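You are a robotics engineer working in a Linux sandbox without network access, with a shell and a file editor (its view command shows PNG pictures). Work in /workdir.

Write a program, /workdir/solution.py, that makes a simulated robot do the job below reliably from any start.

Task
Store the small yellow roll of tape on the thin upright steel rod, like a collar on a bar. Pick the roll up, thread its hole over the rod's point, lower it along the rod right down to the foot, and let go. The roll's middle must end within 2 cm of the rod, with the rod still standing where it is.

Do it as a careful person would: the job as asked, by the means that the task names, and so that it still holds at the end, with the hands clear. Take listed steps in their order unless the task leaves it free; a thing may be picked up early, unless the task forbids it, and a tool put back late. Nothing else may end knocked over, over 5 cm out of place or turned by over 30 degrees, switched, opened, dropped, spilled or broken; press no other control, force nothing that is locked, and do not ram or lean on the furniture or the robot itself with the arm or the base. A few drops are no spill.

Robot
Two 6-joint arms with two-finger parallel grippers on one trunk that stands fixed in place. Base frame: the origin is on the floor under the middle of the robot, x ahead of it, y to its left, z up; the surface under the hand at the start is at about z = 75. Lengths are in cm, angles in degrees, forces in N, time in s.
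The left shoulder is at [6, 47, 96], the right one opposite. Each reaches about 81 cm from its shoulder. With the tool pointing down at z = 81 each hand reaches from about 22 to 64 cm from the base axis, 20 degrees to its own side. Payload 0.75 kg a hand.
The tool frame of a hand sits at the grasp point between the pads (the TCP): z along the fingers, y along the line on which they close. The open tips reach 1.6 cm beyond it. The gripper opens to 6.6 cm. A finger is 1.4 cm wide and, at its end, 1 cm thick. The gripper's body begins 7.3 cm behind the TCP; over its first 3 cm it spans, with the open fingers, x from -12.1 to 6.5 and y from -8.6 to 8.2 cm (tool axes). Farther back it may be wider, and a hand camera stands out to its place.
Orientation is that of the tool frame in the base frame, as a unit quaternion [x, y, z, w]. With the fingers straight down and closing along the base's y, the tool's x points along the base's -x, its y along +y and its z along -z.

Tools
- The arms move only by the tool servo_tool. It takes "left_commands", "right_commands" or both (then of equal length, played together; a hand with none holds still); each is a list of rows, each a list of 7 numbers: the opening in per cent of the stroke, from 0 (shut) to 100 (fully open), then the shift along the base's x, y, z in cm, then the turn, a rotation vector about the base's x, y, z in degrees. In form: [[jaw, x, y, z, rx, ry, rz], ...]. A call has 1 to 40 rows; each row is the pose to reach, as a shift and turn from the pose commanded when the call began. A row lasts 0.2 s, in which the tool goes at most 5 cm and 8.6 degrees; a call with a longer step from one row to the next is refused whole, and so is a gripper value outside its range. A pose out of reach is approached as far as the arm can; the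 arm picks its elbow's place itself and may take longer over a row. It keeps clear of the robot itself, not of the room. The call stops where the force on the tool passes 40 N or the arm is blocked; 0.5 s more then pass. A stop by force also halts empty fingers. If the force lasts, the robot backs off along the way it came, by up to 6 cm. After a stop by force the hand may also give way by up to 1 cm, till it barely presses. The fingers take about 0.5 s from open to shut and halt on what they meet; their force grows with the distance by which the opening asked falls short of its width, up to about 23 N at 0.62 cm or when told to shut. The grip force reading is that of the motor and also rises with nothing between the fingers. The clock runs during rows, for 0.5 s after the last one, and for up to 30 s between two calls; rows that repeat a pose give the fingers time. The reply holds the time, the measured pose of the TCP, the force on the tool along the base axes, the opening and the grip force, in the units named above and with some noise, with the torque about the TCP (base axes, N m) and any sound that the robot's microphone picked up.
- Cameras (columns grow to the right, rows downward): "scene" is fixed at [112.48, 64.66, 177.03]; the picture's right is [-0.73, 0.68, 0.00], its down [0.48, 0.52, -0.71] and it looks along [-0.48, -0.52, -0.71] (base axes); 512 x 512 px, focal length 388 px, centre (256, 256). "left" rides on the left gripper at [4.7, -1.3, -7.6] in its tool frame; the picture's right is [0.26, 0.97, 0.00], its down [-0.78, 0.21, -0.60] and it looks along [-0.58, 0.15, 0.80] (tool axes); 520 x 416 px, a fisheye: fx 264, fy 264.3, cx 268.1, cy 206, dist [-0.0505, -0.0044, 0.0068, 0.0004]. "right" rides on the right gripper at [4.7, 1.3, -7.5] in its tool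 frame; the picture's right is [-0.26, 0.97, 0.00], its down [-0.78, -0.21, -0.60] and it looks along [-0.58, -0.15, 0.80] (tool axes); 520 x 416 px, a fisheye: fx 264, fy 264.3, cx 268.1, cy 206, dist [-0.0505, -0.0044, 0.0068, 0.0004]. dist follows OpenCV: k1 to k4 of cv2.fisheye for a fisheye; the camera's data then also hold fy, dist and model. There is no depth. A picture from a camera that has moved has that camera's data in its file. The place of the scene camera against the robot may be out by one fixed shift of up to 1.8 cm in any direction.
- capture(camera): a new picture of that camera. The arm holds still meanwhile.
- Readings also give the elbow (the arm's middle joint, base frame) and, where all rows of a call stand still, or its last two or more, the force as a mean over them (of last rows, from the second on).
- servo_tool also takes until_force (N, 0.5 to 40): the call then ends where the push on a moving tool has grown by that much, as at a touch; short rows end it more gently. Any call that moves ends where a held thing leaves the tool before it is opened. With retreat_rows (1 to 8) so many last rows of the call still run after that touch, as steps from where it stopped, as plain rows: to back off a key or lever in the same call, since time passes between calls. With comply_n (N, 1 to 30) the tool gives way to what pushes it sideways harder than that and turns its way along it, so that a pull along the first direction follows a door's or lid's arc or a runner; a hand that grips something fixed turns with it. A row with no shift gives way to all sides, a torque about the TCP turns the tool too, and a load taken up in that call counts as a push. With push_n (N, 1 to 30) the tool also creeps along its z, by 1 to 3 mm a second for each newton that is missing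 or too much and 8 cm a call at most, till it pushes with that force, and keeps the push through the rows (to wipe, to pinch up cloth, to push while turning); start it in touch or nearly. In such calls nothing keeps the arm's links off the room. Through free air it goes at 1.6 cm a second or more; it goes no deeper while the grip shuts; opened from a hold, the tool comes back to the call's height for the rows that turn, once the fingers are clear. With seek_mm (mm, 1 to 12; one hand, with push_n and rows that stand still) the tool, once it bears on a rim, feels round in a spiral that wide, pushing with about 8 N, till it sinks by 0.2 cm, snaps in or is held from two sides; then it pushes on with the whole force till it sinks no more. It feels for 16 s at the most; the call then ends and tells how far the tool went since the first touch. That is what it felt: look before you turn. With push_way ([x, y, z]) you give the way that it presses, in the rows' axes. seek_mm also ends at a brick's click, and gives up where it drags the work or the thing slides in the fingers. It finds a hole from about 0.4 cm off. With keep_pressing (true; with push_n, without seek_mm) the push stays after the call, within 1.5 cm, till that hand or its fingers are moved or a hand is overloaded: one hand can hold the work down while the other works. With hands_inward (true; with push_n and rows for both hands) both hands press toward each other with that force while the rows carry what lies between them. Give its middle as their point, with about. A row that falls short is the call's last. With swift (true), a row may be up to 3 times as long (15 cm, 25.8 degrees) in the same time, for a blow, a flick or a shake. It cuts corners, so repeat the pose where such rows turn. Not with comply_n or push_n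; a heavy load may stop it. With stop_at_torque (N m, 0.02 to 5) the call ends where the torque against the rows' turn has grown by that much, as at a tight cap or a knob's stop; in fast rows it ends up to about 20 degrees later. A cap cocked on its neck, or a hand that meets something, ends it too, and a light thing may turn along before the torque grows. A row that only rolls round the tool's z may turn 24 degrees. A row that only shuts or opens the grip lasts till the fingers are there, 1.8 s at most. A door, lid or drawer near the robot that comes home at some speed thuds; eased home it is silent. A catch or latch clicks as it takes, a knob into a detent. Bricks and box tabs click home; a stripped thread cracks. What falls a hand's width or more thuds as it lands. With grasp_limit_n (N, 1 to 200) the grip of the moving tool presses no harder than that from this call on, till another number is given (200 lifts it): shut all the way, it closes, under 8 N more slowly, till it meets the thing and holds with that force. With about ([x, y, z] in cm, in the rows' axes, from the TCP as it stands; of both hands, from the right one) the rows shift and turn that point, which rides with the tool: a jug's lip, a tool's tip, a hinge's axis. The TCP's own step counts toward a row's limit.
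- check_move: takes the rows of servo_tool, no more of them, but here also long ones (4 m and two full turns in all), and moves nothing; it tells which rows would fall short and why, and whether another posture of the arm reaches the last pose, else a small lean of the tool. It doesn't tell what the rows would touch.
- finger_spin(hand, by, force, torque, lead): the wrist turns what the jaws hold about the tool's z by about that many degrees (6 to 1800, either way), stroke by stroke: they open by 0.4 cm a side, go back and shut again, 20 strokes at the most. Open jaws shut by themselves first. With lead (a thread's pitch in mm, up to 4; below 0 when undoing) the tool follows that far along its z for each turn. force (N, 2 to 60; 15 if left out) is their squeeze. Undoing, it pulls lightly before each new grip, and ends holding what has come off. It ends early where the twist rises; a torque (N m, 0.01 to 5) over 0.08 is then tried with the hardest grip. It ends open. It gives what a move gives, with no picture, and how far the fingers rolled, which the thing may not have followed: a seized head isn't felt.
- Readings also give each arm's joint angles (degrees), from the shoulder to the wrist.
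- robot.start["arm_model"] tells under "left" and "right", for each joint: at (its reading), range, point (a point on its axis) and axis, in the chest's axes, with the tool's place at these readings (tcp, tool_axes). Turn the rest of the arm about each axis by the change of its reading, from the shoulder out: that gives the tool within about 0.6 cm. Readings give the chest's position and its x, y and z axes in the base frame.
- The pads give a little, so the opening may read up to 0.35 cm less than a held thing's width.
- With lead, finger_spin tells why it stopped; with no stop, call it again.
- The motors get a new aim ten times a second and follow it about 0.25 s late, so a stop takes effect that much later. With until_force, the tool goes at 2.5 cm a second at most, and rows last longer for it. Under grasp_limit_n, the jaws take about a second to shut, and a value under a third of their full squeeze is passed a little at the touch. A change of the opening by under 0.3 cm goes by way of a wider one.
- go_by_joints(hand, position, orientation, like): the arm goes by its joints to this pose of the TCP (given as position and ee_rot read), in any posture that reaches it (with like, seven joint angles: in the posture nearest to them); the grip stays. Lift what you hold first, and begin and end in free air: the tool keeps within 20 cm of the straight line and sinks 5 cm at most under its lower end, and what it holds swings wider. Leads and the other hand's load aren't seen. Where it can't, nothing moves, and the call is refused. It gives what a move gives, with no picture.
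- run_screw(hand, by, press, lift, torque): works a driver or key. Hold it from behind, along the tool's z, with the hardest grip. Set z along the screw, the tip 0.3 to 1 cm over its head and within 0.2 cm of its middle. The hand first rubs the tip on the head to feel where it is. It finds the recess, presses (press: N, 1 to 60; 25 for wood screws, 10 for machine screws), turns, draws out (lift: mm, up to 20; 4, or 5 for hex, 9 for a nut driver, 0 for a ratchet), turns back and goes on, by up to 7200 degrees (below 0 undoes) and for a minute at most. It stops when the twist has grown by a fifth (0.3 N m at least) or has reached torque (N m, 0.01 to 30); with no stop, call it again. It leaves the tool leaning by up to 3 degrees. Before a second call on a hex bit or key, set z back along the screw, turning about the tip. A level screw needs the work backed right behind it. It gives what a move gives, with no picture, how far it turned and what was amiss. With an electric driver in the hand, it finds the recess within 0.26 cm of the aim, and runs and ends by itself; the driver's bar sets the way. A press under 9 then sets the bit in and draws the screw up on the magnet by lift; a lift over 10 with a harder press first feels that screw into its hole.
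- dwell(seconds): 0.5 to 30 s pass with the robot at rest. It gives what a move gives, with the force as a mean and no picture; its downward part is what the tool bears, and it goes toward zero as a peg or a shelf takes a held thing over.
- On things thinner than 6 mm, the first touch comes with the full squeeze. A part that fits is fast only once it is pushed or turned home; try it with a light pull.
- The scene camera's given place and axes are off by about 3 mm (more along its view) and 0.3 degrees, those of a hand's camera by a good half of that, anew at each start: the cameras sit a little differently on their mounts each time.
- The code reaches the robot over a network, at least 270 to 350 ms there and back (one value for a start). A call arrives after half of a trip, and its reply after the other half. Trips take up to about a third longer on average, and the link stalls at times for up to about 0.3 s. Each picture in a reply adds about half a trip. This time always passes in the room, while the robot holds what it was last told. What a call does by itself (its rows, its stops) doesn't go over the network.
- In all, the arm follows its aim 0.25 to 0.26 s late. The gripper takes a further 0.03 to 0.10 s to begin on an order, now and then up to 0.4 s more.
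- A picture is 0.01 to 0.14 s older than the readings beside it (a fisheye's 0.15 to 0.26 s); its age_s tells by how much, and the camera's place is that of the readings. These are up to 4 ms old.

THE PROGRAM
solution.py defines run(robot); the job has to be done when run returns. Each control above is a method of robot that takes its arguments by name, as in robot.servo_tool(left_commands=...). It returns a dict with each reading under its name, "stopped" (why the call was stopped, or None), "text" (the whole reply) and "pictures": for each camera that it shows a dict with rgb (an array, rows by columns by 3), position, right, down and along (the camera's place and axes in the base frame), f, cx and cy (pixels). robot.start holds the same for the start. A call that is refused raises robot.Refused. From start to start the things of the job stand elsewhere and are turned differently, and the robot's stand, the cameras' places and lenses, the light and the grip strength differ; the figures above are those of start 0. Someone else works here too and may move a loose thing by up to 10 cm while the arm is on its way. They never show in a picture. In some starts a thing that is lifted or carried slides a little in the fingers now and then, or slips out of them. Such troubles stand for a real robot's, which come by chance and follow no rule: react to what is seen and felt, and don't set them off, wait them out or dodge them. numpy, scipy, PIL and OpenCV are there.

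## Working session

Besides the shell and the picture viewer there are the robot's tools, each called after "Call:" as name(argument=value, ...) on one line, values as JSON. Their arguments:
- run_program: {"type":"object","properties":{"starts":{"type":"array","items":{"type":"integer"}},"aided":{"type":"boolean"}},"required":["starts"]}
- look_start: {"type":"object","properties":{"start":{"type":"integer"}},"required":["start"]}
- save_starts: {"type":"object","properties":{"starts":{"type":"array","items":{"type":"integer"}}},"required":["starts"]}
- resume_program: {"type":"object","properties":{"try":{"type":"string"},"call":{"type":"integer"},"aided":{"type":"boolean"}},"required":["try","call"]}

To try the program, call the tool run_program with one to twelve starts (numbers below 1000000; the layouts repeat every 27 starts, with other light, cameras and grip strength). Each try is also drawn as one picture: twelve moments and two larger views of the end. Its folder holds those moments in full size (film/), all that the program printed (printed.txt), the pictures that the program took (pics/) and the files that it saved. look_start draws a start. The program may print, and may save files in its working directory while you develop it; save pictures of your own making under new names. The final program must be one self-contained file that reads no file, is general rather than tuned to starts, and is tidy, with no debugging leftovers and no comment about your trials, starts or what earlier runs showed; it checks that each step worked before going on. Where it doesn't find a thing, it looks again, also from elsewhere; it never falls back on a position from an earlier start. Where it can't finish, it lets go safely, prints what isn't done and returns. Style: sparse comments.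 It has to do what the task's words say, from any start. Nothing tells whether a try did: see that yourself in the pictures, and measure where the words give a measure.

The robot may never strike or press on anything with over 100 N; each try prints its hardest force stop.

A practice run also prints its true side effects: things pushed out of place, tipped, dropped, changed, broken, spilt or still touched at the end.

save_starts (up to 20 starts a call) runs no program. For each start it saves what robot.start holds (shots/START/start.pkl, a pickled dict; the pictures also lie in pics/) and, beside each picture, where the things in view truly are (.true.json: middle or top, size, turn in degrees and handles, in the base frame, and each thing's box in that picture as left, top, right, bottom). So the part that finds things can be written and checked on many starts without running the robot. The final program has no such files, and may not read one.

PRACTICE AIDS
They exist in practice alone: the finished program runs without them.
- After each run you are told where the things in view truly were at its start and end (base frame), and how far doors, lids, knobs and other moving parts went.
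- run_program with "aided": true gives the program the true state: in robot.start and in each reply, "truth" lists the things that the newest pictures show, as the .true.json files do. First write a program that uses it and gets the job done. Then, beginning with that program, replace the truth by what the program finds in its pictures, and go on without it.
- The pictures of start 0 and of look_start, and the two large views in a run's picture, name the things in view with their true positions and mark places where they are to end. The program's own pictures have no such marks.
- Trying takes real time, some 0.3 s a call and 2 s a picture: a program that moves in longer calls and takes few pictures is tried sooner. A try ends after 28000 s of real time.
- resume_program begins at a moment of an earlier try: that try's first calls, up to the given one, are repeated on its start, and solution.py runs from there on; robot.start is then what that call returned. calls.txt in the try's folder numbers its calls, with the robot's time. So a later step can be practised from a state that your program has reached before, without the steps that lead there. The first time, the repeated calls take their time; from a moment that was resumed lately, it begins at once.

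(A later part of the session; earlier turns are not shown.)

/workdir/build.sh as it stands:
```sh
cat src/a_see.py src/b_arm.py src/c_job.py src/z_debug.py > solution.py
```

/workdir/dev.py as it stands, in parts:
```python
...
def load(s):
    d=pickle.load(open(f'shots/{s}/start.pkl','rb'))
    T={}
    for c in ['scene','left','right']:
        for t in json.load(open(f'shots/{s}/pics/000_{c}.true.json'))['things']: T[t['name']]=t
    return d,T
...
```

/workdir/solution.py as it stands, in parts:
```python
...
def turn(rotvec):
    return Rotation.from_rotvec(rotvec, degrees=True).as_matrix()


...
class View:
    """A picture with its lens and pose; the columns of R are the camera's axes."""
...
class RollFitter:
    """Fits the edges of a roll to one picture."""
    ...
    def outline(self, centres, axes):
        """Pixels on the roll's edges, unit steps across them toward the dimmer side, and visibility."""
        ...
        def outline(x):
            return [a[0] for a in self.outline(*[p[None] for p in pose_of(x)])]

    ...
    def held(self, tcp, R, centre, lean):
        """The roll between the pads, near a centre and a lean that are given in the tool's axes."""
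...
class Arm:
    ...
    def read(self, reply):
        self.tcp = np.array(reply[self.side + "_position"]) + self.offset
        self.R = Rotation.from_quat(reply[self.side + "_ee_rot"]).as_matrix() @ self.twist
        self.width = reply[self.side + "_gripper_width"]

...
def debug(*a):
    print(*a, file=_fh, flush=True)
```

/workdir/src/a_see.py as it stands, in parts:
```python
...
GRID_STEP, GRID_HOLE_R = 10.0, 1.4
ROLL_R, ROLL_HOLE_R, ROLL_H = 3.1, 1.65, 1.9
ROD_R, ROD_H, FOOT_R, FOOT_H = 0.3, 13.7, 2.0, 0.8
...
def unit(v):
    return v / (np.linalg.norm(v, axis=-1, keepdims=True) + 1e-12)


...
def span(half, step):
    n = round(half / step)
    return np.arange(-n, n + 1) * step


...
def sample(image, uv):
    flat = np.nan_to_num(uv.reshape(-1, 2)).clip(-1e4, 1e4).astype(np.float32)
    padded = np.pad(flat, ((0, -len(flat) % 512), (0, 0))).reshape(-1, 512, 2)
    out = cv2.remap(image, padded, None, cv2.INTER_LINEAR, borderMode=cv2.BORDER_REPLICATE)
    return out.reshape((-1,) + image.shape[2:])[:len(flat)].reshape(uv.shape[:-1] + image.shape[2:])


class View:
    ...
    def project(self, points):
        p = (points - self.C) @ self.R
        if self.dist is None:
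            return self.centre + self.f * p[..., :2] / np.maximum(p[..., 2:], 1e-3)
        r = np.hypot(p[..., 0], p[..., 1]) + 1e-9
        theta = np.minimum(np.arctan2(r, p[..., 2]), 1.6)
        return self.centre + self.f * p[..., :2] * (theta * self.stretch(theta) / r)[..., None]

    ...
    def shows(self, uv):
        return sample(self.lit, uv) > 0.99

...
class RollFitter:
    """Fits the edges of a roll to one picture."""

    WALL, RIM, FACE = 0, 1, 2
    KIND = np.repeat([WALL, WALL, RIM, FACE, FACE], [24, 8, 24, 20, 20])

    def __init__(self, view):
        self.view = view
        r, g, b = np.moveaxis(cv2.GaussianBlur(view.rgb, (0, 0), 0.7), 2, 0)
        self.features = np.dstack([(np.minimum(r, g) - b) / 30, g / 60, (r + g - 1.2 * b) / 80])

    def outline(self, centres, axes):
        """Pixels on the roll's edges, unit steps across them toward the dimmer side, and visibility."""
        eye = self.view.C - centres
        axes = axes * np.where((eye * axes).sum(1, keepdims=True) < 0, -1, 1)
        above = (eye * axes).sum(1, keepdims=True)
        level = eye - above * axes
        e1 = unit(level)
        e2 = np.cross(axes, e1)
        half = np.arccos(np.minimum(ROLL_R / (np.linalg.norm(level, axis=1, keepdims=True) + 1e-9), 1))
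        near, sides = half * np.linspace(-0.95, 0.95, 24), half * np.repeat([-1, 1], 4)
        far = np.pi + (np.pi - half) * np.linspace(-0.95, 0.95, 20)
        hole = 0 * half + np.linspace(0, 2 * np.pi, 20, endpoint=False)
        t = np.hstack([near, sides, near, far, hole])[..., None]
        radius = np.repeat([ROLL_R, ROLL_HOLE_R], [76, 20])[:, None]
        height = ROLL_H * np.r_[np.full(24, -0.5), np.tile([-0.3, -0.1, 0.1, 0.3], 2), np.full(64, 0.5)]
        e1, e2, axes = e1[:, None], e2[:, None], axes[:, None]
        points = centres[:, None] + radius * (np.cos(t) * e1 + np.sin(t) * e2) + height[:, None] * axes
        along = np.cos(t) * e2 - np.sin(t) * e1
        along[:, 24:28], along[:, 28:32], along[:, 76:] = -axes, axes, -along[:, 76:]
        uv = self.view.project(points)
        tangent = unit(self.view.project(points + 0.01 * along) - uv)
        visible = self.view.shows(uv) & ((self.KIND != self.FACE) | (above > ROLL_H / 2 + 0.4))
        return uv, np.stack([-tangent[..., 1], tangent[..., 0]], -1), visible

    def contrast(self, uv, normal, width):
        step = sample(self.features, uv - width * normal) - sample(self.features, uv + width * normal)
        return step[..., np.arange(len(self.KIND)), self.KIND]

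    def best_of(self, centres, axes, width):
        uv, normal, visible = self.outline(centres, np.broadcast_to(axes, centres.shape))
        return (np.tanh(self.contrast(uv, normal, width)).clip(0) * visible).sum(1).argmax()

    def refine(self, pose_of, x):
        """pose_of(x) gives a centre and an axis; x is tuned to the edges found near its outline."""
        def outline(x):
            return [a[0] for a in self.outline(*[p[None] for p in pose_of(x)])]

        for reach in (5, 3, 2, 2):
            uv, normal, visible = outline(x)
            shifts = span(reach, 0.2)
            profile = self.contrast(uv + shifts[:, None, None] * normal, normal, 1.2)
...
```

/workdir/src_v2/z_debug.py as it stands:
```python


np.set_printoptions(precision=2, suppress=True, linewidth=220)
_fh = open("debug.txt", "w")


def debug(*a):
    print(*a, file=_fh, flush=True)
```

View /workdir/pics/a.png

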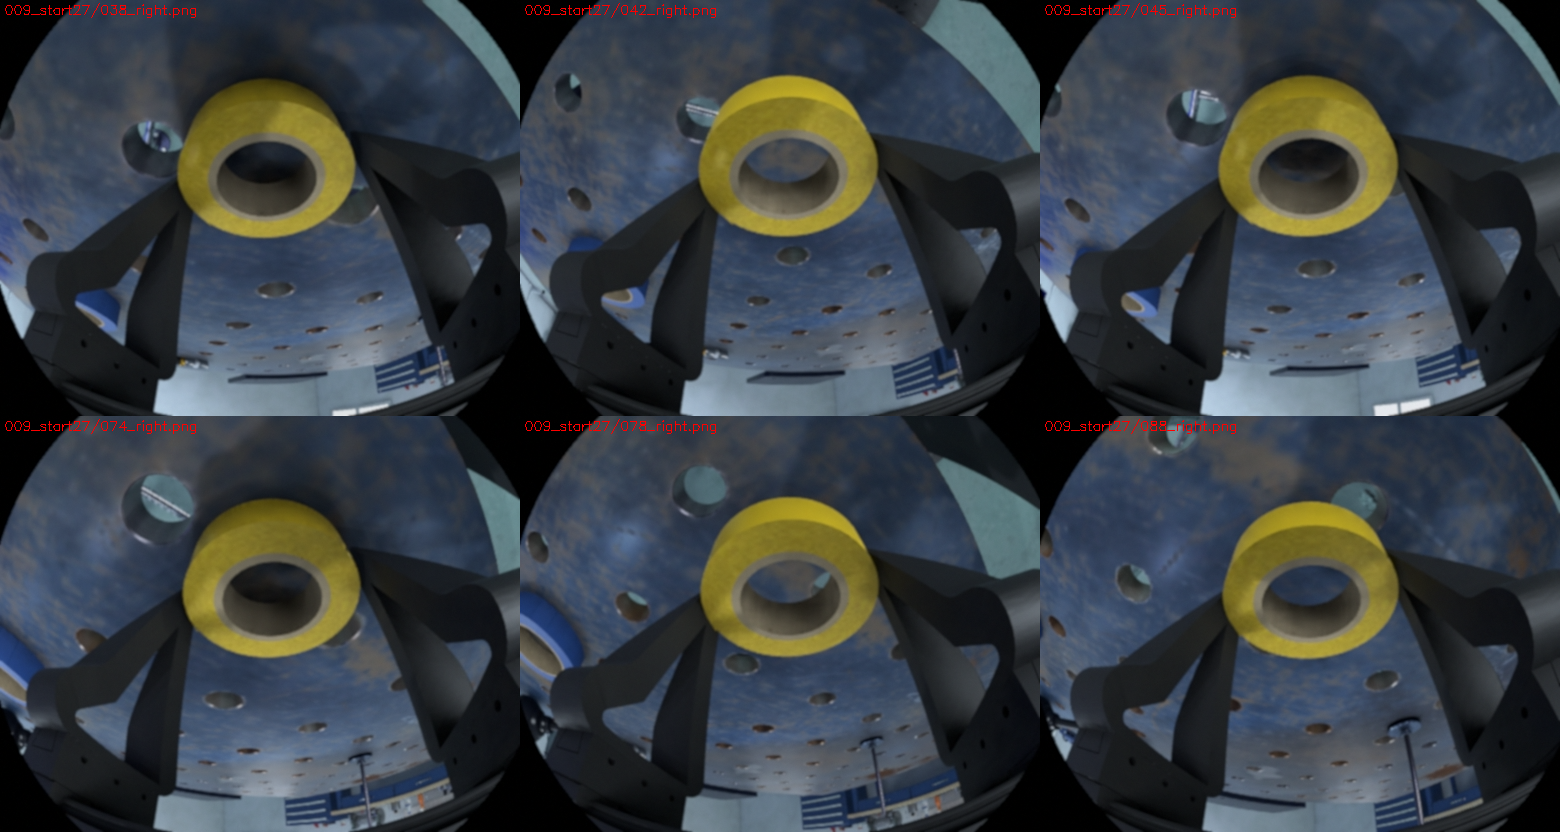

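```bash
cd /workdir && cat dev.py; ls runs/009_start27/pics | head -8; cat runs/009_start27/pics/042_right.json; cat shots/0/pics/*scene*.true.json | head -60
```

```text
import pickle,json,numpy as np,cv2
from scipy.spatial.transform import Rotation as Rot
def load(s):
    d=pickle.load(open(f'shots/{s}/start.pkl','rb'))
    T={}
    for c in ['scene','left','right']:
        for t in json.load(open(f'shots/{s}/pics/000_{c}.true.json'))['things']: T[t['name']]=t
    return d,T
def Rm(p): 
    R=np.array([p['right'],p['down'],p['along']],float)
    u,_,v=np.linalg.svd(R); return u@v
def proj(p,X,R=None,C=None):
    R=Rm(p) if R is None else R; C=np.array(p['position']) if C is None else C
    Y=(np.asarray(X,float)-C)@R.T
    if p.get('model')=='fisheye':
        r=np.hypot(Y[...,0],Y[...,1])+1e-9; th=np.arctan2(r,Y[...,2]); k=p['dist']
        td=th*(1+k[0]*th**2+k[1]*th**4+k[2]*th**6+k[3]*th**8)
        return np.stack([p['cx']+p['f']*td*Y[...,0]/r,p['cy']+p['fy']*td*Y[...,1]/r],-1)
    return np.stack([p['cx']+p['f']*Y[...,0]/Y[...,2],p['cy']+p['f']*Y[...,1]/Y[...,2]],-1)
def ortho(p,z=75,x=(10,110),y=(-65,65),s=6,R=None,C=None):
    xs=np.arange(x[0],x[1],1/s);ys=np.arange(y[0],y[1],1/s)
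    X=np.stack(list(np.meshgrid(xs,ys,indexing='ij'))+[np.full((len(xs),len(ys)),z)],-1)
    uv=proj(p,X,R,C).astype(np.float32)
    return cv2.remap(p['rgb'],uv[...,0],uv[...,1],cv2.INTER_LINEAR)
def save(n,a): cv2.imwrite('pics/'+n+'.png',np.ascontiguousarray(a[...,::-1]) if a.ndim==3 else a)

from scipy.optimize import least_squares
def rays(p,uv):
    uv=np.asarray(uv,float)
    if p.get('model')=='fisheye':
        x=(uv[...,0]-p['cx'])/p['f'];y=(uv[...,1]-p['cy'])/p['fy'];td=np.hypot(x,y)+1e-9;th=td.copy();k=p['dist']
        for _ in range(8): th=td/(1+k[0]*th**2+k[1]*th**4+k[2]*th**6+k[3]*th**8)
        return np.stack([np.sin(th)*x/td,np.sin(th)*y/td,np.cos(th)],-1)
    v=np.stack([(uv[...,0]-p['cx'])/p['f'],(uv[...,1]-p['cy'])/p['f'],np.ones(uv.shape[:-1])],-1)
    return v/np.linalg.norm(v,axis=-1,keepdims=True)

from scipy import ndimage as ndi
def find_holes(p,R,C,tc,s=5):
    x0,y0=tc[0]-40,tc[1]-60
    o=ortho(p,75,(x0,x0+80),(y0,y0+120),s,R,C).astype(np.float32)
    o=cv2.GaussianBlur(o,(0,0),0.7)
    gx=cv2.Sobel(o,cv2.CV_32F,1,0);gy=cv2.Sobel(o,cv2.CV_32F,0,1)
    jxx=(gx*gx).sum(2);jyy=(gy*gy).sum(2);jxy=(gx*gy).sum(2);m=np.sqrt(jxx+jyy)
    w=1/(m**2+40**2)
    c2=(jxx-jyy)*w;s2=2*jxy*w
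    k=int(2.2*s);yy,xx=np.mgrid[-k:k+1,-k:k+1];r=np.hypot(xx,yy);a=np.arctan2(yy,xx)
    ring=np.exp(-(r-1.4*s)**2/2/0.8**2);ring/=ring.sum()
    sc=cv2.filter2D(c2,-1,ring*np.cos(2*a))+cv2.filter2D(s2,-1,ring*np.sin(2*a))
    pk=np.argwhere((sc==ndi.maximum_filter(sc,5*s))&(sc>0.33))
    pk=[q for q in pk if 0<q[0]<sc.shape[0]-1 and 0<q[1]<sc.shape[1]-1]
    out=[]
    for i,j in pk:
        di=(sc[i-1,j]-sc[i+1,j])/2/(sc[i-1,j]-2*sc[i,j]+sc[i+1,j]-1e-9);dj=(sc[i,j-1]-sc[i,j+1])/2/(sc[i,j-1]-2*sc[i,j]+sc[i,j+1]-1e-9)
        out.append([x0+(i+di)/s,y0+(j+dj)/s,75])
    return np.array(out).reshape(-1,3)
def truepose(p,tc,init=None):
    R=Rm(p);C=np.array(p['position'],float)
    if init is not None: R=R@Rot.from_rotvec(init,degrees=True).as_matrix().T
    G=np.array([[tc[0]+10*i,tc[1]+10*j,75] for i in range(-3,4) for j in range(-5,6)],float)
    for it in range(3):
        H=find_holes(p,R,C,tc)
        uv=proj(p,H,R,C);ok=(uv[:,0]>0)&(uv[:,0]<p['rgb'].shape[1])&(uv[:,1]>0)&(uv[:,1]<p['rgb'].shape[0])
        d=rays(p,uv[ok])
        if len(d)<5: return None
        g=G-C;g/=np.linalg.norm(g,axis=1)[:,None]
        if it==0:
            a=np.arange(-9,9.1,1.5) if init is None else np.arange(-4,4.1,1)
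            W=np.stack(np.meshgrid(a,a,a),-1).reshape(-1,3)
            Q=Rot.from_rotvec(W,degrees=True).as_matrix()
            D=np.einsum('nij,mj->nmi',Q,d@R)
            ang=np.degrees(np.arccos(np.clip((D@g.T).max(2),-1,1)))
            b=np.exp(-ang**2/2/1.2**2).sum(1).argmax(); R=R@Q[b].T
        for sc in (1.5,0.7,0.3):
            g=G-C;g/=np.linalg.norm(g,axis=1)[:,None]
            idx=((d@R)@g.T).argmax(1)
            def f(x):
                v=G[idx]-C-x[3:];v/=np.linalg.norm(v,axis=1)[:,None]
                return np.r_[np.degrees(Rot.from_rotvec(x[:3]).apply(d@R)-v).ravel(),(C+x[3:]-p['position'])*0.02]
            r=least_squares(f,np.zeros(6),loss='cauchy',f_scale=sc*0.5)
            R=R@Rot.from_rotvec(r.x[:3]).as_matrix().T;C=C+r.x[3:]
        e=np.linalg.norm(r.fun[:-3].reshape(-1,3),axis=1)
    return R,C,int((e<0.4).sum()),len(e),float(np.median(e))
000_left.json
000_left.png
000_right.json
000_right.png
000_scene.json
000_scene.png
004_scene.json
004_scene.png
{"position": [27.78, -22.73, 87.99], "right": [-0.4355, 0.9002, -0.0009], "down": [0.6311, 0.3059, 0.7128], "along": [0.6419, 0.3099, -0.7014], "f": 264.0, "cx": 268.1, "cy": 206.0, "fy": 264.3, "dist": [-0.0505, -0.0044, 0.0068, 0.0004], "model": "fisheye", "age_s": 0.236}{"time_s": 0.0, "things": [{"name": "insulating tape", "centre": [38.8, -26.1, 75.9], "size": [6.2, 6.2, 1.9], "yaw": 80.0, "tilt": 0, "foot_top_z": [75.0, 76.9], "box": [227, 222, 243, 236]}, {"name": "welding table top", "top": [65.0, 5.0, 75.0], "size": [116.0, 76.0], "yaw": -90.0}, {"name": "thin pointed rod", "centre": [50.5, 13.7, 81.9], "size": [4.0, 4.0, 13.7], "yaw": -90.0, "tilt": 0, "foot_top_z": [75.0, 88.7], "box": [283, 278, 295, 311]}, {"name": "masking tape", "centre": [56.0, -33.7, 76.2], "size": [11.2,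 11.2, 2.5], "yaw": -90.0, "tilt": 0, "foot_top_z": [75.0, 77.5], "box": [173, 227, 203, 252]}]}
```

```bash
cd /workdir && cat > t13.py <<'EOF'
import json,sys,numpy as np,cv2,importlib
import solution as S
def pic(run,name):
    p=json.load(open(f'runs/{run}/pics/{name}.json')); p['rgb']=cv2.imread(f'runs/{run}/pics/{name}.png')[...,::-1].copy(); return p
st=pic('009_start27','000_right')
def mount(side):
    at=np.array([4.7,1.3 if side=='right' else -1.3,-7.55]); s=-1 if side=='right' else 1
    R=np.array([[0.26*s,0.97,0],[-0.78,0.21*s,-0.6],[-0.58,0.15*s,0.8]]).T
    return S.Rotation.from_matrix(R).as_matrix(),at
def draw(v,f,roll,k=3):
    im=cv2.resize(v.rgb.astype(np.uint8)[40:280,130:400],None,fx=k,fy=k,interpolation=cv2.INTER_CUBIC)
    uv,n,vis=f.outline(roll.centre[None],roll.axis[None])
    for (u,w),kind in zip(uv[0],f.KIND):
        cv2.circle(im,(int((u-130+.5)*k),int((w-40+.5)*k)),2,[(255,0,0),(0,255,0),(0,255,255),(255,0,255)][kind],-1)
    return im
if __name__=='__main__':
    ims=[]
    for run,name,g,l in [('009_start27','042_right',[.3,0,.95],10),('009_start27','038_right',[.3,0,.95],10),('009_start27','154_left',[.3,0,.95],52),('009_start27','140_left',[.3,0,.95],52)]:
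        v=S.View(pic(run,name)); mR,at=mount(name.split('_')[1]); R=v.R@mR.T; tcp=v.C-R@at
        f=S.RollFitter(v); r=f.held(tcp,R,np.array(g),l)
        a=R.T@r.axis
        print(name,R.T@(r.centre-tcp),(np.degrees(np.arctan2(a[0],a[2]))+63)%180-63,r.quality)
        ims.append(draw(v,f,r))
    cv2.imwrite('pics/a.png',np.vstack([np.hstack(ims[:2]),np.hstack(ims[2:])])[...,::-1])
EOF
python t13.py
```

```text
042_right [0.42 0.2  1.64] -7.959193981605836 0.7083333333333334
038_right [0.28 0.05 1.05] 10.750567532621886 0.75
154_left [ 0.24 -0.11  1.17] 51.14250203755347 0.9479166666666666
140_left [-0.98  0.12  6.89] 51.13792760077189 0.96875
```

View /workdir/pics/a.png

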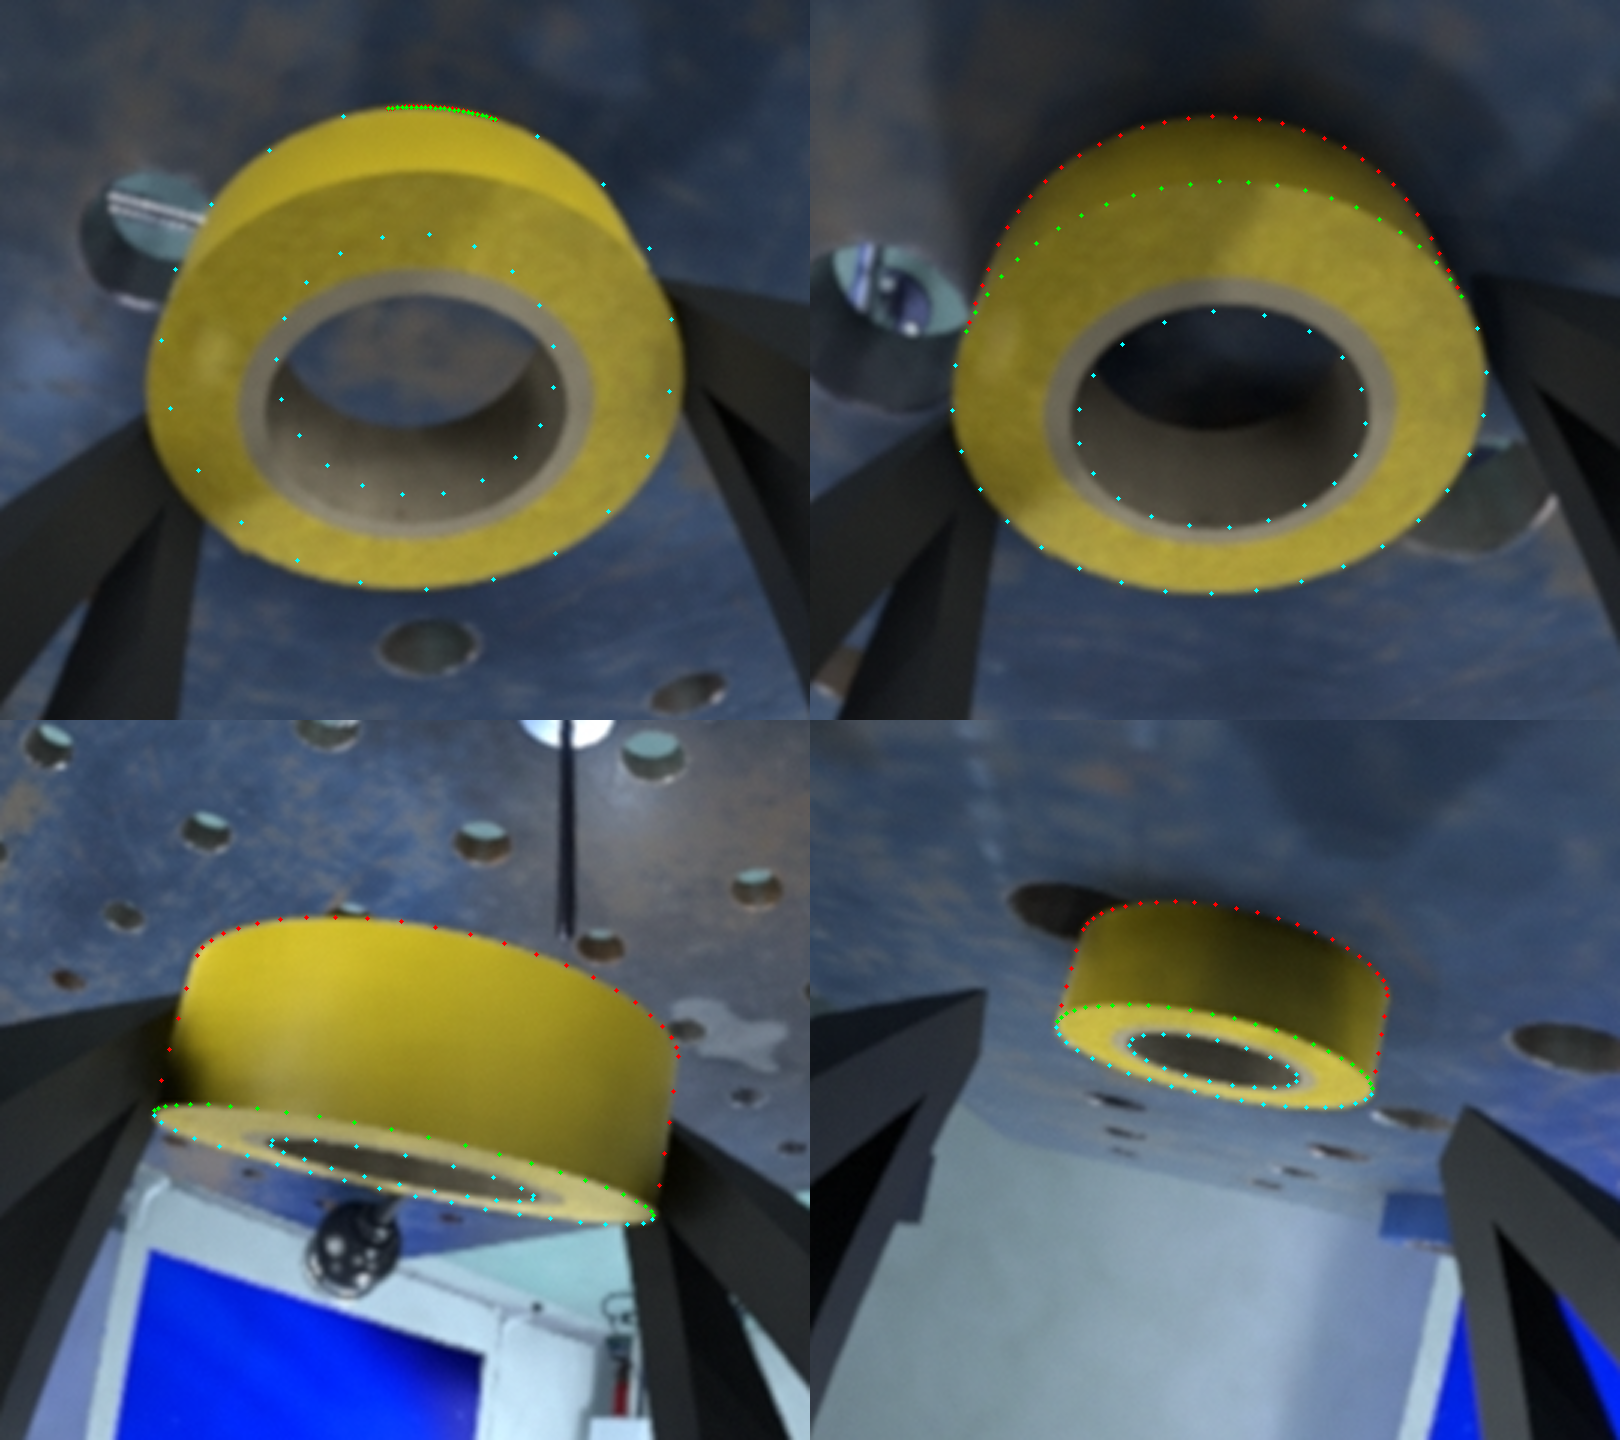

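```bash
cd /workdir && cp solution.py sol_v3.py && cp -r src src_v3 && python - <<'EOF'
p='src/a_see.py'; s=open(p).read()
a=s.index('    WALL, RIM, FACE = 0, 1, 2'); b=s.index('    def best_of(')
new='''    WALL, RIM, FACE = 0, 1, 2
    # Edges in turn: the wall's far end, its two sides, its rim with the face, the face's outline, the core.
    ROUND = np.radians(span(165, 6) )
    COUNTS = [29, 8, 29, 44, 20]
    KIND = np.repeat([WALL, WALL, RIM, FACE, FACE], COUNTS)
    RADIUS = np.repeat([ROLL_R, ROLL_R, ROLL_R, ROLL_R, CORE_R], COUNTS)[:, None]
    HEIGHT = ROLL_H * np.r_[np.full(29, -0.5), np.tile([-0.3, -0.1, 0.1, 0.3], 2), np.full(93, 0.5)][:, None]

    def __init__(self, view):
        self.view = view
        r, g, b = np.moveaxis(cv2.GaussianBlur(view.rgb, (0, 0), 0.7), 2, 0)
        self.features = np.dstack([(np.minimum(r, g) - b) / 30, g / 60, (r + g - 1.2 * b) / 80])

    def outline(self, centres, axes):
        """Pixels on the roll's edges, unit steps across them away from the yellow, and visibility."""
        eye = self.view.C - centres
        axes = axes * np.where((eye * axes).sum(1, keepdims=True) < 0, -1, 1)
        above = (eye * axes).sum(1, keepdims=True)
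        level = eye - above * axes
        e1 = unit(level)
        e2 = np.cross(axes, e1)
        half = np.arccos(np.minimum(ROLL_R / (np.linalg.norm(level, axis=1, keepdims=True) + 1e-9), 1))
        near, sides = np.radians(span(84, 6)), half * np.repeat([-1, 1], 4)
        around, core = np.linspace(-np.pi, np.pi, 44, endpoint=False), np.linspace(-np.pi, np.pi, 20, endpoint=False)
        t = np.hstack([0 * half + angles for angles in (near, sides, near, around, core)])[..., None]
        wall, face = np.abs(near) < 0.96 * half, above > ROLL_H / 2 + 0.4
        shown = np.hstack([wall, np.abs(sides) > 0.5, wall, face & (np.abs(around) > half), face & np.isfinite(core)])
        e1, e2, axes = e1[:, None], e2[:, None], axes[:, None]
        points = centres[:, None] + self.RADIUS * (np.cos(t) * e1 + np.sin(t) * e2) + self.HEIGHT * axes
        along = np.cos(t) * e2 - np.sin(t) * e1
        along[:, 29:33], along[:, 33:37], along[:, -20:] = -axes, axes, -along[:, -20:]
        uv = self.view.project(points)
        tangent = unit(self.view.project(points + 0.01 * along) - uv)
        return uv, np.stack([-tangent[..., 1], tangent[..., 0]], -1), shown & self.view.shows(uv)

    def contrast(self, uv, normal, width):
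        step = sample(self.features, uv - width * normal) - sample(self.features, uv + width * normal)
        step[..., self.RIM] = np.abs(step[..., self.RIM])
        return step[..., np.arange(len(self.KIND)), self.KIND]

'''
s=s[:a]+new.replace("    ROUND = np.radians(span(165, 6) )\n","")+s[b:]
s=s.replace("ROLL_R, ROLL_HOLE_R, ROLL_H = 3.1, 1.65, 1.9","ROLL_R, CORE_R, ROLL_H = 3.1, 2.0, 1.9")
open(p,'w').write(s)
EOF
grep -n ROLL_HOLE_R src/*.py; sh build.sh; python t13.py
```

```text
042_right [0.37 0.15 1.04] 10.764146743467506 0.9473684210526315
038_right [0.28 0.05 1.07] 10.326998836882723 0.8736842105263158
154_left [ 0.24 -0.11  1.16] 51.24863019634532 0.9603960396039604
140_left [0.78 0.46 3.08] 54.88404748505248 0.3333333333333333
```

View /workdir/pics/a.png

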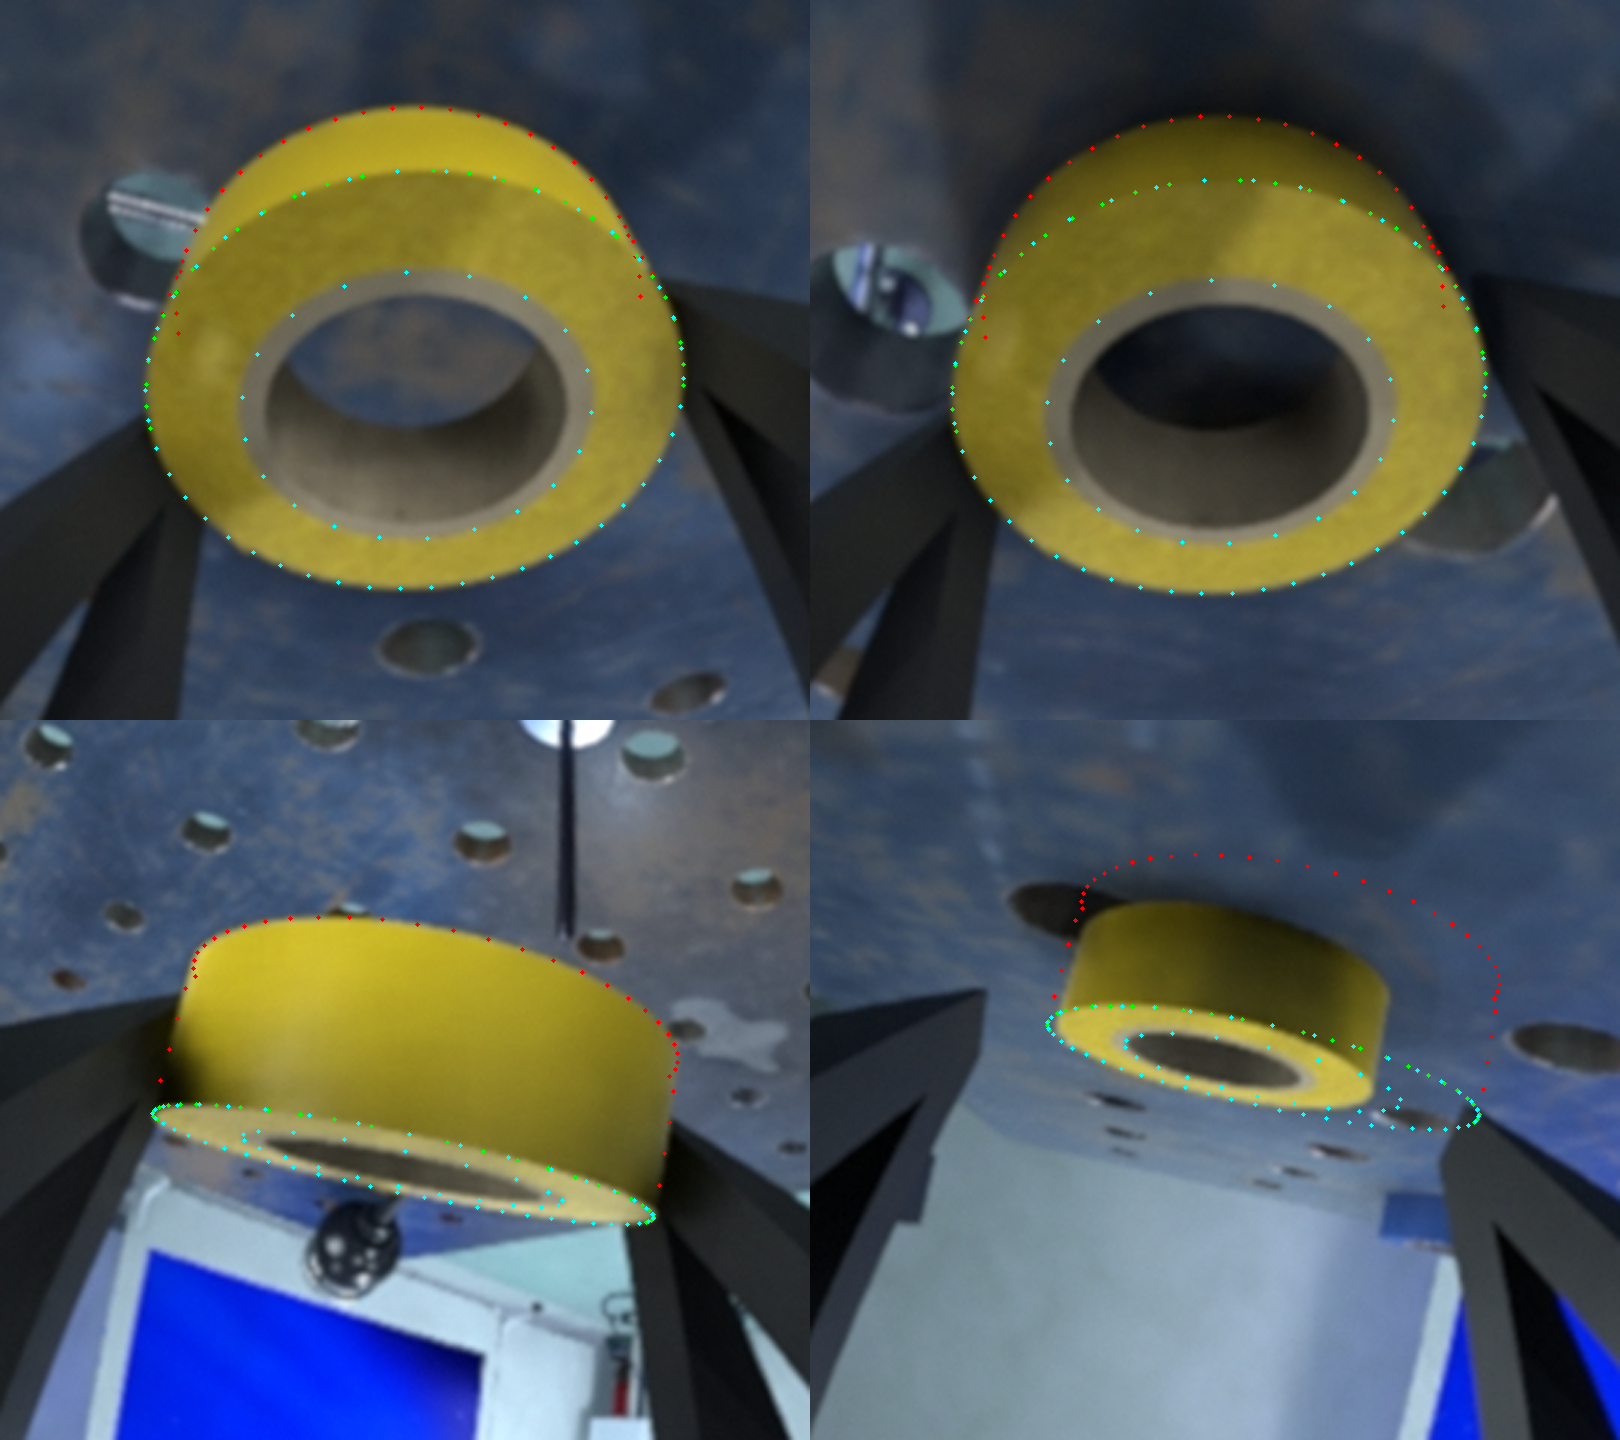

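```bash
cd /workdir && cat > t14.py <<'EOF'
import json,sys,re,glob,pickle,numpy as np,cv2,os
os.environ['OMP_NUM_THREADS']='1'
import solution as N, sol_v3 as O
from multiprocessing import Pool
def nums(s): return np.array([float(x) for x in re.findall(r'-?\d+\.?\d*',s)])
def cases(run):
    s=int(run.split('start')[1]); st=pickle.load(open(f'shots/{s%27}/start.pkl','rb'))
    pics=[f[:-4] for f in sorted(glob.glob(f'{run}/pics/*.png')) if 'scene' not in f and '/000_' not in f]
    L=open(run+'/debug.txt').read().split('\n'); k=-3
    for i,l in enumerate(L):
        if l.startswith('  look'):
            k+=1
            nxt=L[i+1]
            if k<0 or not (nxt.startswith('  hold') or nxt.startswith('  roll')): continue
            side=l.split()[1]; assert side in pics[k],(run,k,pics[k],l)
            a=nums(l[l.index('twist'):]); tw,off,fix,tcp=a[:3],a[3:6],a[6:9],a[9:12]
            p=json.load(open(pics[k]+'.json')); p['rgb']=cv2.imread(pics[k]+'.png')[...,::-1].copy()
            v0=N.View(st['pictures'][side]); R0=N.Rotation.from_quat(st[side+'_ee_rot']).as_matrix()
            mR=R0.T@v0.R; mat=R0.T@(v0.C-st[side+'_position'])
            v=N.View(p); R=v.R@mR.T@N.turn(tw); v.R=R@mR; v.C=tcp+R@(mat+fix)
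            yield pics[k],v,tcp,R,nxt
def work(run):
    out=[]; rng=np.random.default_rng(0)
    for name,v,tcp,R,nxt in cases(run):
        a=nums(nxt); res=[]
        d=rng.uniform(-.7,.7,3)
        for M in (O,N):
            f=M.RollFitter(v)
            if nxt.startswith('  hold'):
                r=f.held(tcp,R,a[:3]+d*[1,0,1],(a[3] if a[3]>0 else 10)+10*d[1]); ax=R.T@r.axis
                res.append(np.r_[R.T@(r.centre-tcp),(np.degrees(np.arctan2(ax[0],ax[2]))+63)%180-63,r.quality])
            else:
                r=f.near(a[:3]+d*[1,1,.4],N.UP); res.append(np.r_[r.centre,0,r.quality])
        out.append((name,nxt[2:6],*res))
    return out
if __name__=='__main__':
    runs=sum([sorted(glob.glob(f'runs/{n}_start*')) for n in sys.argv[1:]],[])
    with Pool(os.cpu_count()) as P: out=sum(P.map(work,runs),[])
    np.set_printoptions(precision=2,suppress=True,linewidth=200)
    for kind in ('hold','roll'):
        o=np.array([x[2] for x in out if x[1]==kind]); n=np.array([x[3] for x in out if x[1]==kind])
        print(kind,len(o),'median diff',np.median(n-o,0),'p95',np.percentile(abs(n-o),95,axis=0),'q old',np.percentile(o[:,4],[0,2,10,50]),'q new',np.percentile(n[:,4],[0,2,10,50]))
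    for name,k,o,n in out:
        if abs(n-o)[:3].max()>0.25 or abs(n-o)[3]>2 or n[4]<0.7: print(name,k,o,n)
EOF
nproc; time python t14.py 008 009
```

```text
2
hold 252 median diff [ 0.   -0.   -0.    0.05  0.  ] p95 [0.01 0.01 0.02 0.24 0.12] q old [0.64 0.7  0.9  0.95] q new [0.54 0.83 0.86 0.94]
roll 209 median diff [ 0.   -0.   -0.    0.    0.02] p95 [0.04 0.04 0.04 0.   0.17] q old [0.   0.5  0.86 0.96] q new [0.   0.49 0.85 0.95]
runs/008_start21/pics/022_right roll [ 48.05 -23.09  76.06   0.     0.6 ] [ 48.31 -23.47  76.03   0.     0.9 ]
runs/008_start22/pics/022_left roll [30.31 -9.92 76.19  0.    0.5 ] [ 30.73 -10.59  76.11   0.     0.9 ]
runs/008_start25/pics/015_right roll [27.21 -7.77 76.5   0.    0.43] [27.16 -7.73 76.41  0.    0.44]
runs/009_start27/pics/015_right roll [ 33.5  -20.72  76.14   0.     0.44] [ 33.48 -20.8   76.23   0.     0.48]
runs/009_start27/pics/042_right hold [ 0.57  0.06  1.43 -8.31  0.71] [ 0.5   0.03  0.95 10.76  0.95]
runs/009_start27/pics/078_right hold [ 0.32  0.1   1.56 -9.34  0.72] [ 0.3   0.03  0.89 10.42  0.95]
runs/009_start27/pics/082_right hold [  0.14   0.06   1.66 -10.44   0.7 ] [ 0.13  0.03  0.92 10.88  0.96]
runs/009_start27/pics/085_right hold [ 0.16  0.1   1.51 -9.65  0.68] [ 0.13  0.03  0.92 10.98  0.98]
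runs/009_start27/pics/088_right hold [ 0.15  0.07  1.63 -9.75  0.69] [ 0.13  0.03  0.92 10.9   0.96]
runs/009_start27/pics/090_right hold [  0.13   0.06   1.66 -10.81   0.64] [ 0.13  0.03  0.93 10.89  0.92]
runs/009_start27/pics/147_left roll [38.02 -6.37 75.99  0.    0.51] [37.95 -6.41 75.51  0.    0.18]
runs/009_start28/pics/038_right roll [ 30.83 -23.39  75.97   0.     0.14] [ 32.04 -20.81  75.7    0.     0.21]
runs/009_start31/pics/012_left roll [22.63 -1.95 74.2   0.    0.59] [22.67 -1.94 74.27  0.    0.61]
runs/009_start31/pics/015_left roll [30.5   6.54 78.48  0.    0.  ] [31.1   4.04 78.48  0.    0.  ]
runs/009_start33/pics/017_left roll [45.28 -7.02 76.13  0.    0.9 ] [45.34 -7.05 76.1   0.    0.67]
runs/009_start33/pics/020_left roll [45.33 -7.08 76.22  0.    0.86] [45.38 -7.1  76.19  0.    0.67]
runs/009_start33/pics/022_left roll [45.39 -7.1  76.27  0.    0.74] [45.18 -7.11 76.34  0.    0.59]
runs/009_start38/pics/030_right hold [  0.53  -0.03   1.19 -10.01   0.69] [ 0.4  -0.06  1.09  7.63  0.93]
runs/009_start38/pics/033_right hold [ 0.5   0.01  1.71 -9.5   0.72] [ 0.49  0.01  1.74 -9.61  0.54]
runs/009_start38/pics/036_right hold [ 0.59 -0.05  1.37 -9.69  0.68] [ 0.44 -0.06  1.34  4.84  0.84]
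real	3m40.100s
user	5m51.190s
sys	0m20.291s
```

```bash
cd /workdir && cat > t15.py <<'EOF'
import sys,numpy as np,cv2,solution as N,t14
def draw(v,f,roll,k=2):
    uv,n,vis=f.outline(roll.centre[None],roll.axis[None]); c=uv[0].mean(0).astype(int); x0,y0=max(c[0]-130,0),max(c[1]-110,0)
    im=np.zeros((220,260,3),np.uint8); part=v.rgb.astype(np.uint8)[y0:y0+220,x0:x0+260]; im[:part.shape[0],:part.shape[1]]=part
    im=cv2.resize(im,None,fx=k,fy=k,interpolation=cv2.INTER_CUBIC)
    for (u,w),kind,s in zip(uv[0],f.KIND,vis[0]):
        if s: cv2.circle(im,(int((u-x0+.5)*k),int((w-y0+.5)*k)),1,[(255,0,0),(0,255,0),(0,255,255)][kind],-1)
    return im
ims=[]
for arg in sys.argv[1:]:
    run,*ns=arg.split(':')
    for name,v,tcp,R,nxt in t14.cases('runs/'+run):
        if str(int(name.split('/')[-1][:3])) in ns:
            a=t14.nums(nxt); f=N.RollFitter(v)
            r=f.held(tcp,R,a[:3] if a[3]>0 else N.GRIP,a[3] if a[3]>0 else 10) if 'hold' in nxt else f.near(a[:3],N.UP)
            print(name,r); im=draw(v,f,r); cv2.putText(im,name[5:],(4,14),0,.45,(255,0,0)); ims.append(im)
while len(ims)%3: ims.append(0*ims[0])
cv2.imwrite('pics/a.png',np.vstack([np.hstack(ims[i:i+3]) for i in range(0,len(ims),3)])[...,::-1])
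EOF
python t15.py 009_start33:17:20:22 009_start38:30:33:36 009_start31:12 009_start27:147:15
```

```text
runs/009_start33/pics/017_left Roll(centre=array([45.34, -7.04, 76.1 ]), axis=array([0., 0., 1.]), quality=np.float64(0.6699029126213593))
runs/009_start33/pics/020_left Roll(centre=array([45.39, -7.1 , 76.19]), axis=array([0., 0., 1.]), quality=np.float64(0.6732673267326733))
runs/009_start33/pics/022_left Roll(centre=array([45.42, -7.11, 76.25]), axis=array([0., 0., 1.]), quality=np.float64(0.594059405940594))
runs/009_start38/pics/030_right Roll(centre=array([38.07, -3.08, 98.1 ]), axis=array([-0.05, -0.06,  1.  ]), quality=np.float64(0.9263157894736842))
runs/009_start38/pics/033_right Roll(centre=array([37.81, -3.01, 84.2 ]), axis=array([-0.07, -0.08,  0.99]), quality=np.float64(0.9032258064516129))
runs/009_start38/pics/036_right Roll(centre=array([38.14, -3.08, 78.67]), axis=array([-0.06, -0.07,  1.  ]), quality=np.float64(0.8387096774193549))
runs/009_start31/pics/012_left Roll(centre=array([22.69, -1.93, 74.3 ]), axis=array([0., 0., 1.]), quality=np.float64(0.6213592233009708))
runs/009_start27/pics/015_right Roll(centre=array([ 33.48, -20.8 ,  76.23]), axis=array([0., 0., 1.]), quality=np.float64(0.4752475247524752))
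runs/009_start27/pics/147_left Roll(centre=array([37.94, -6.32, 76.  ]), axis=array([0., 0., 1.]), quality=np.float64(0.9702970297029703))
```

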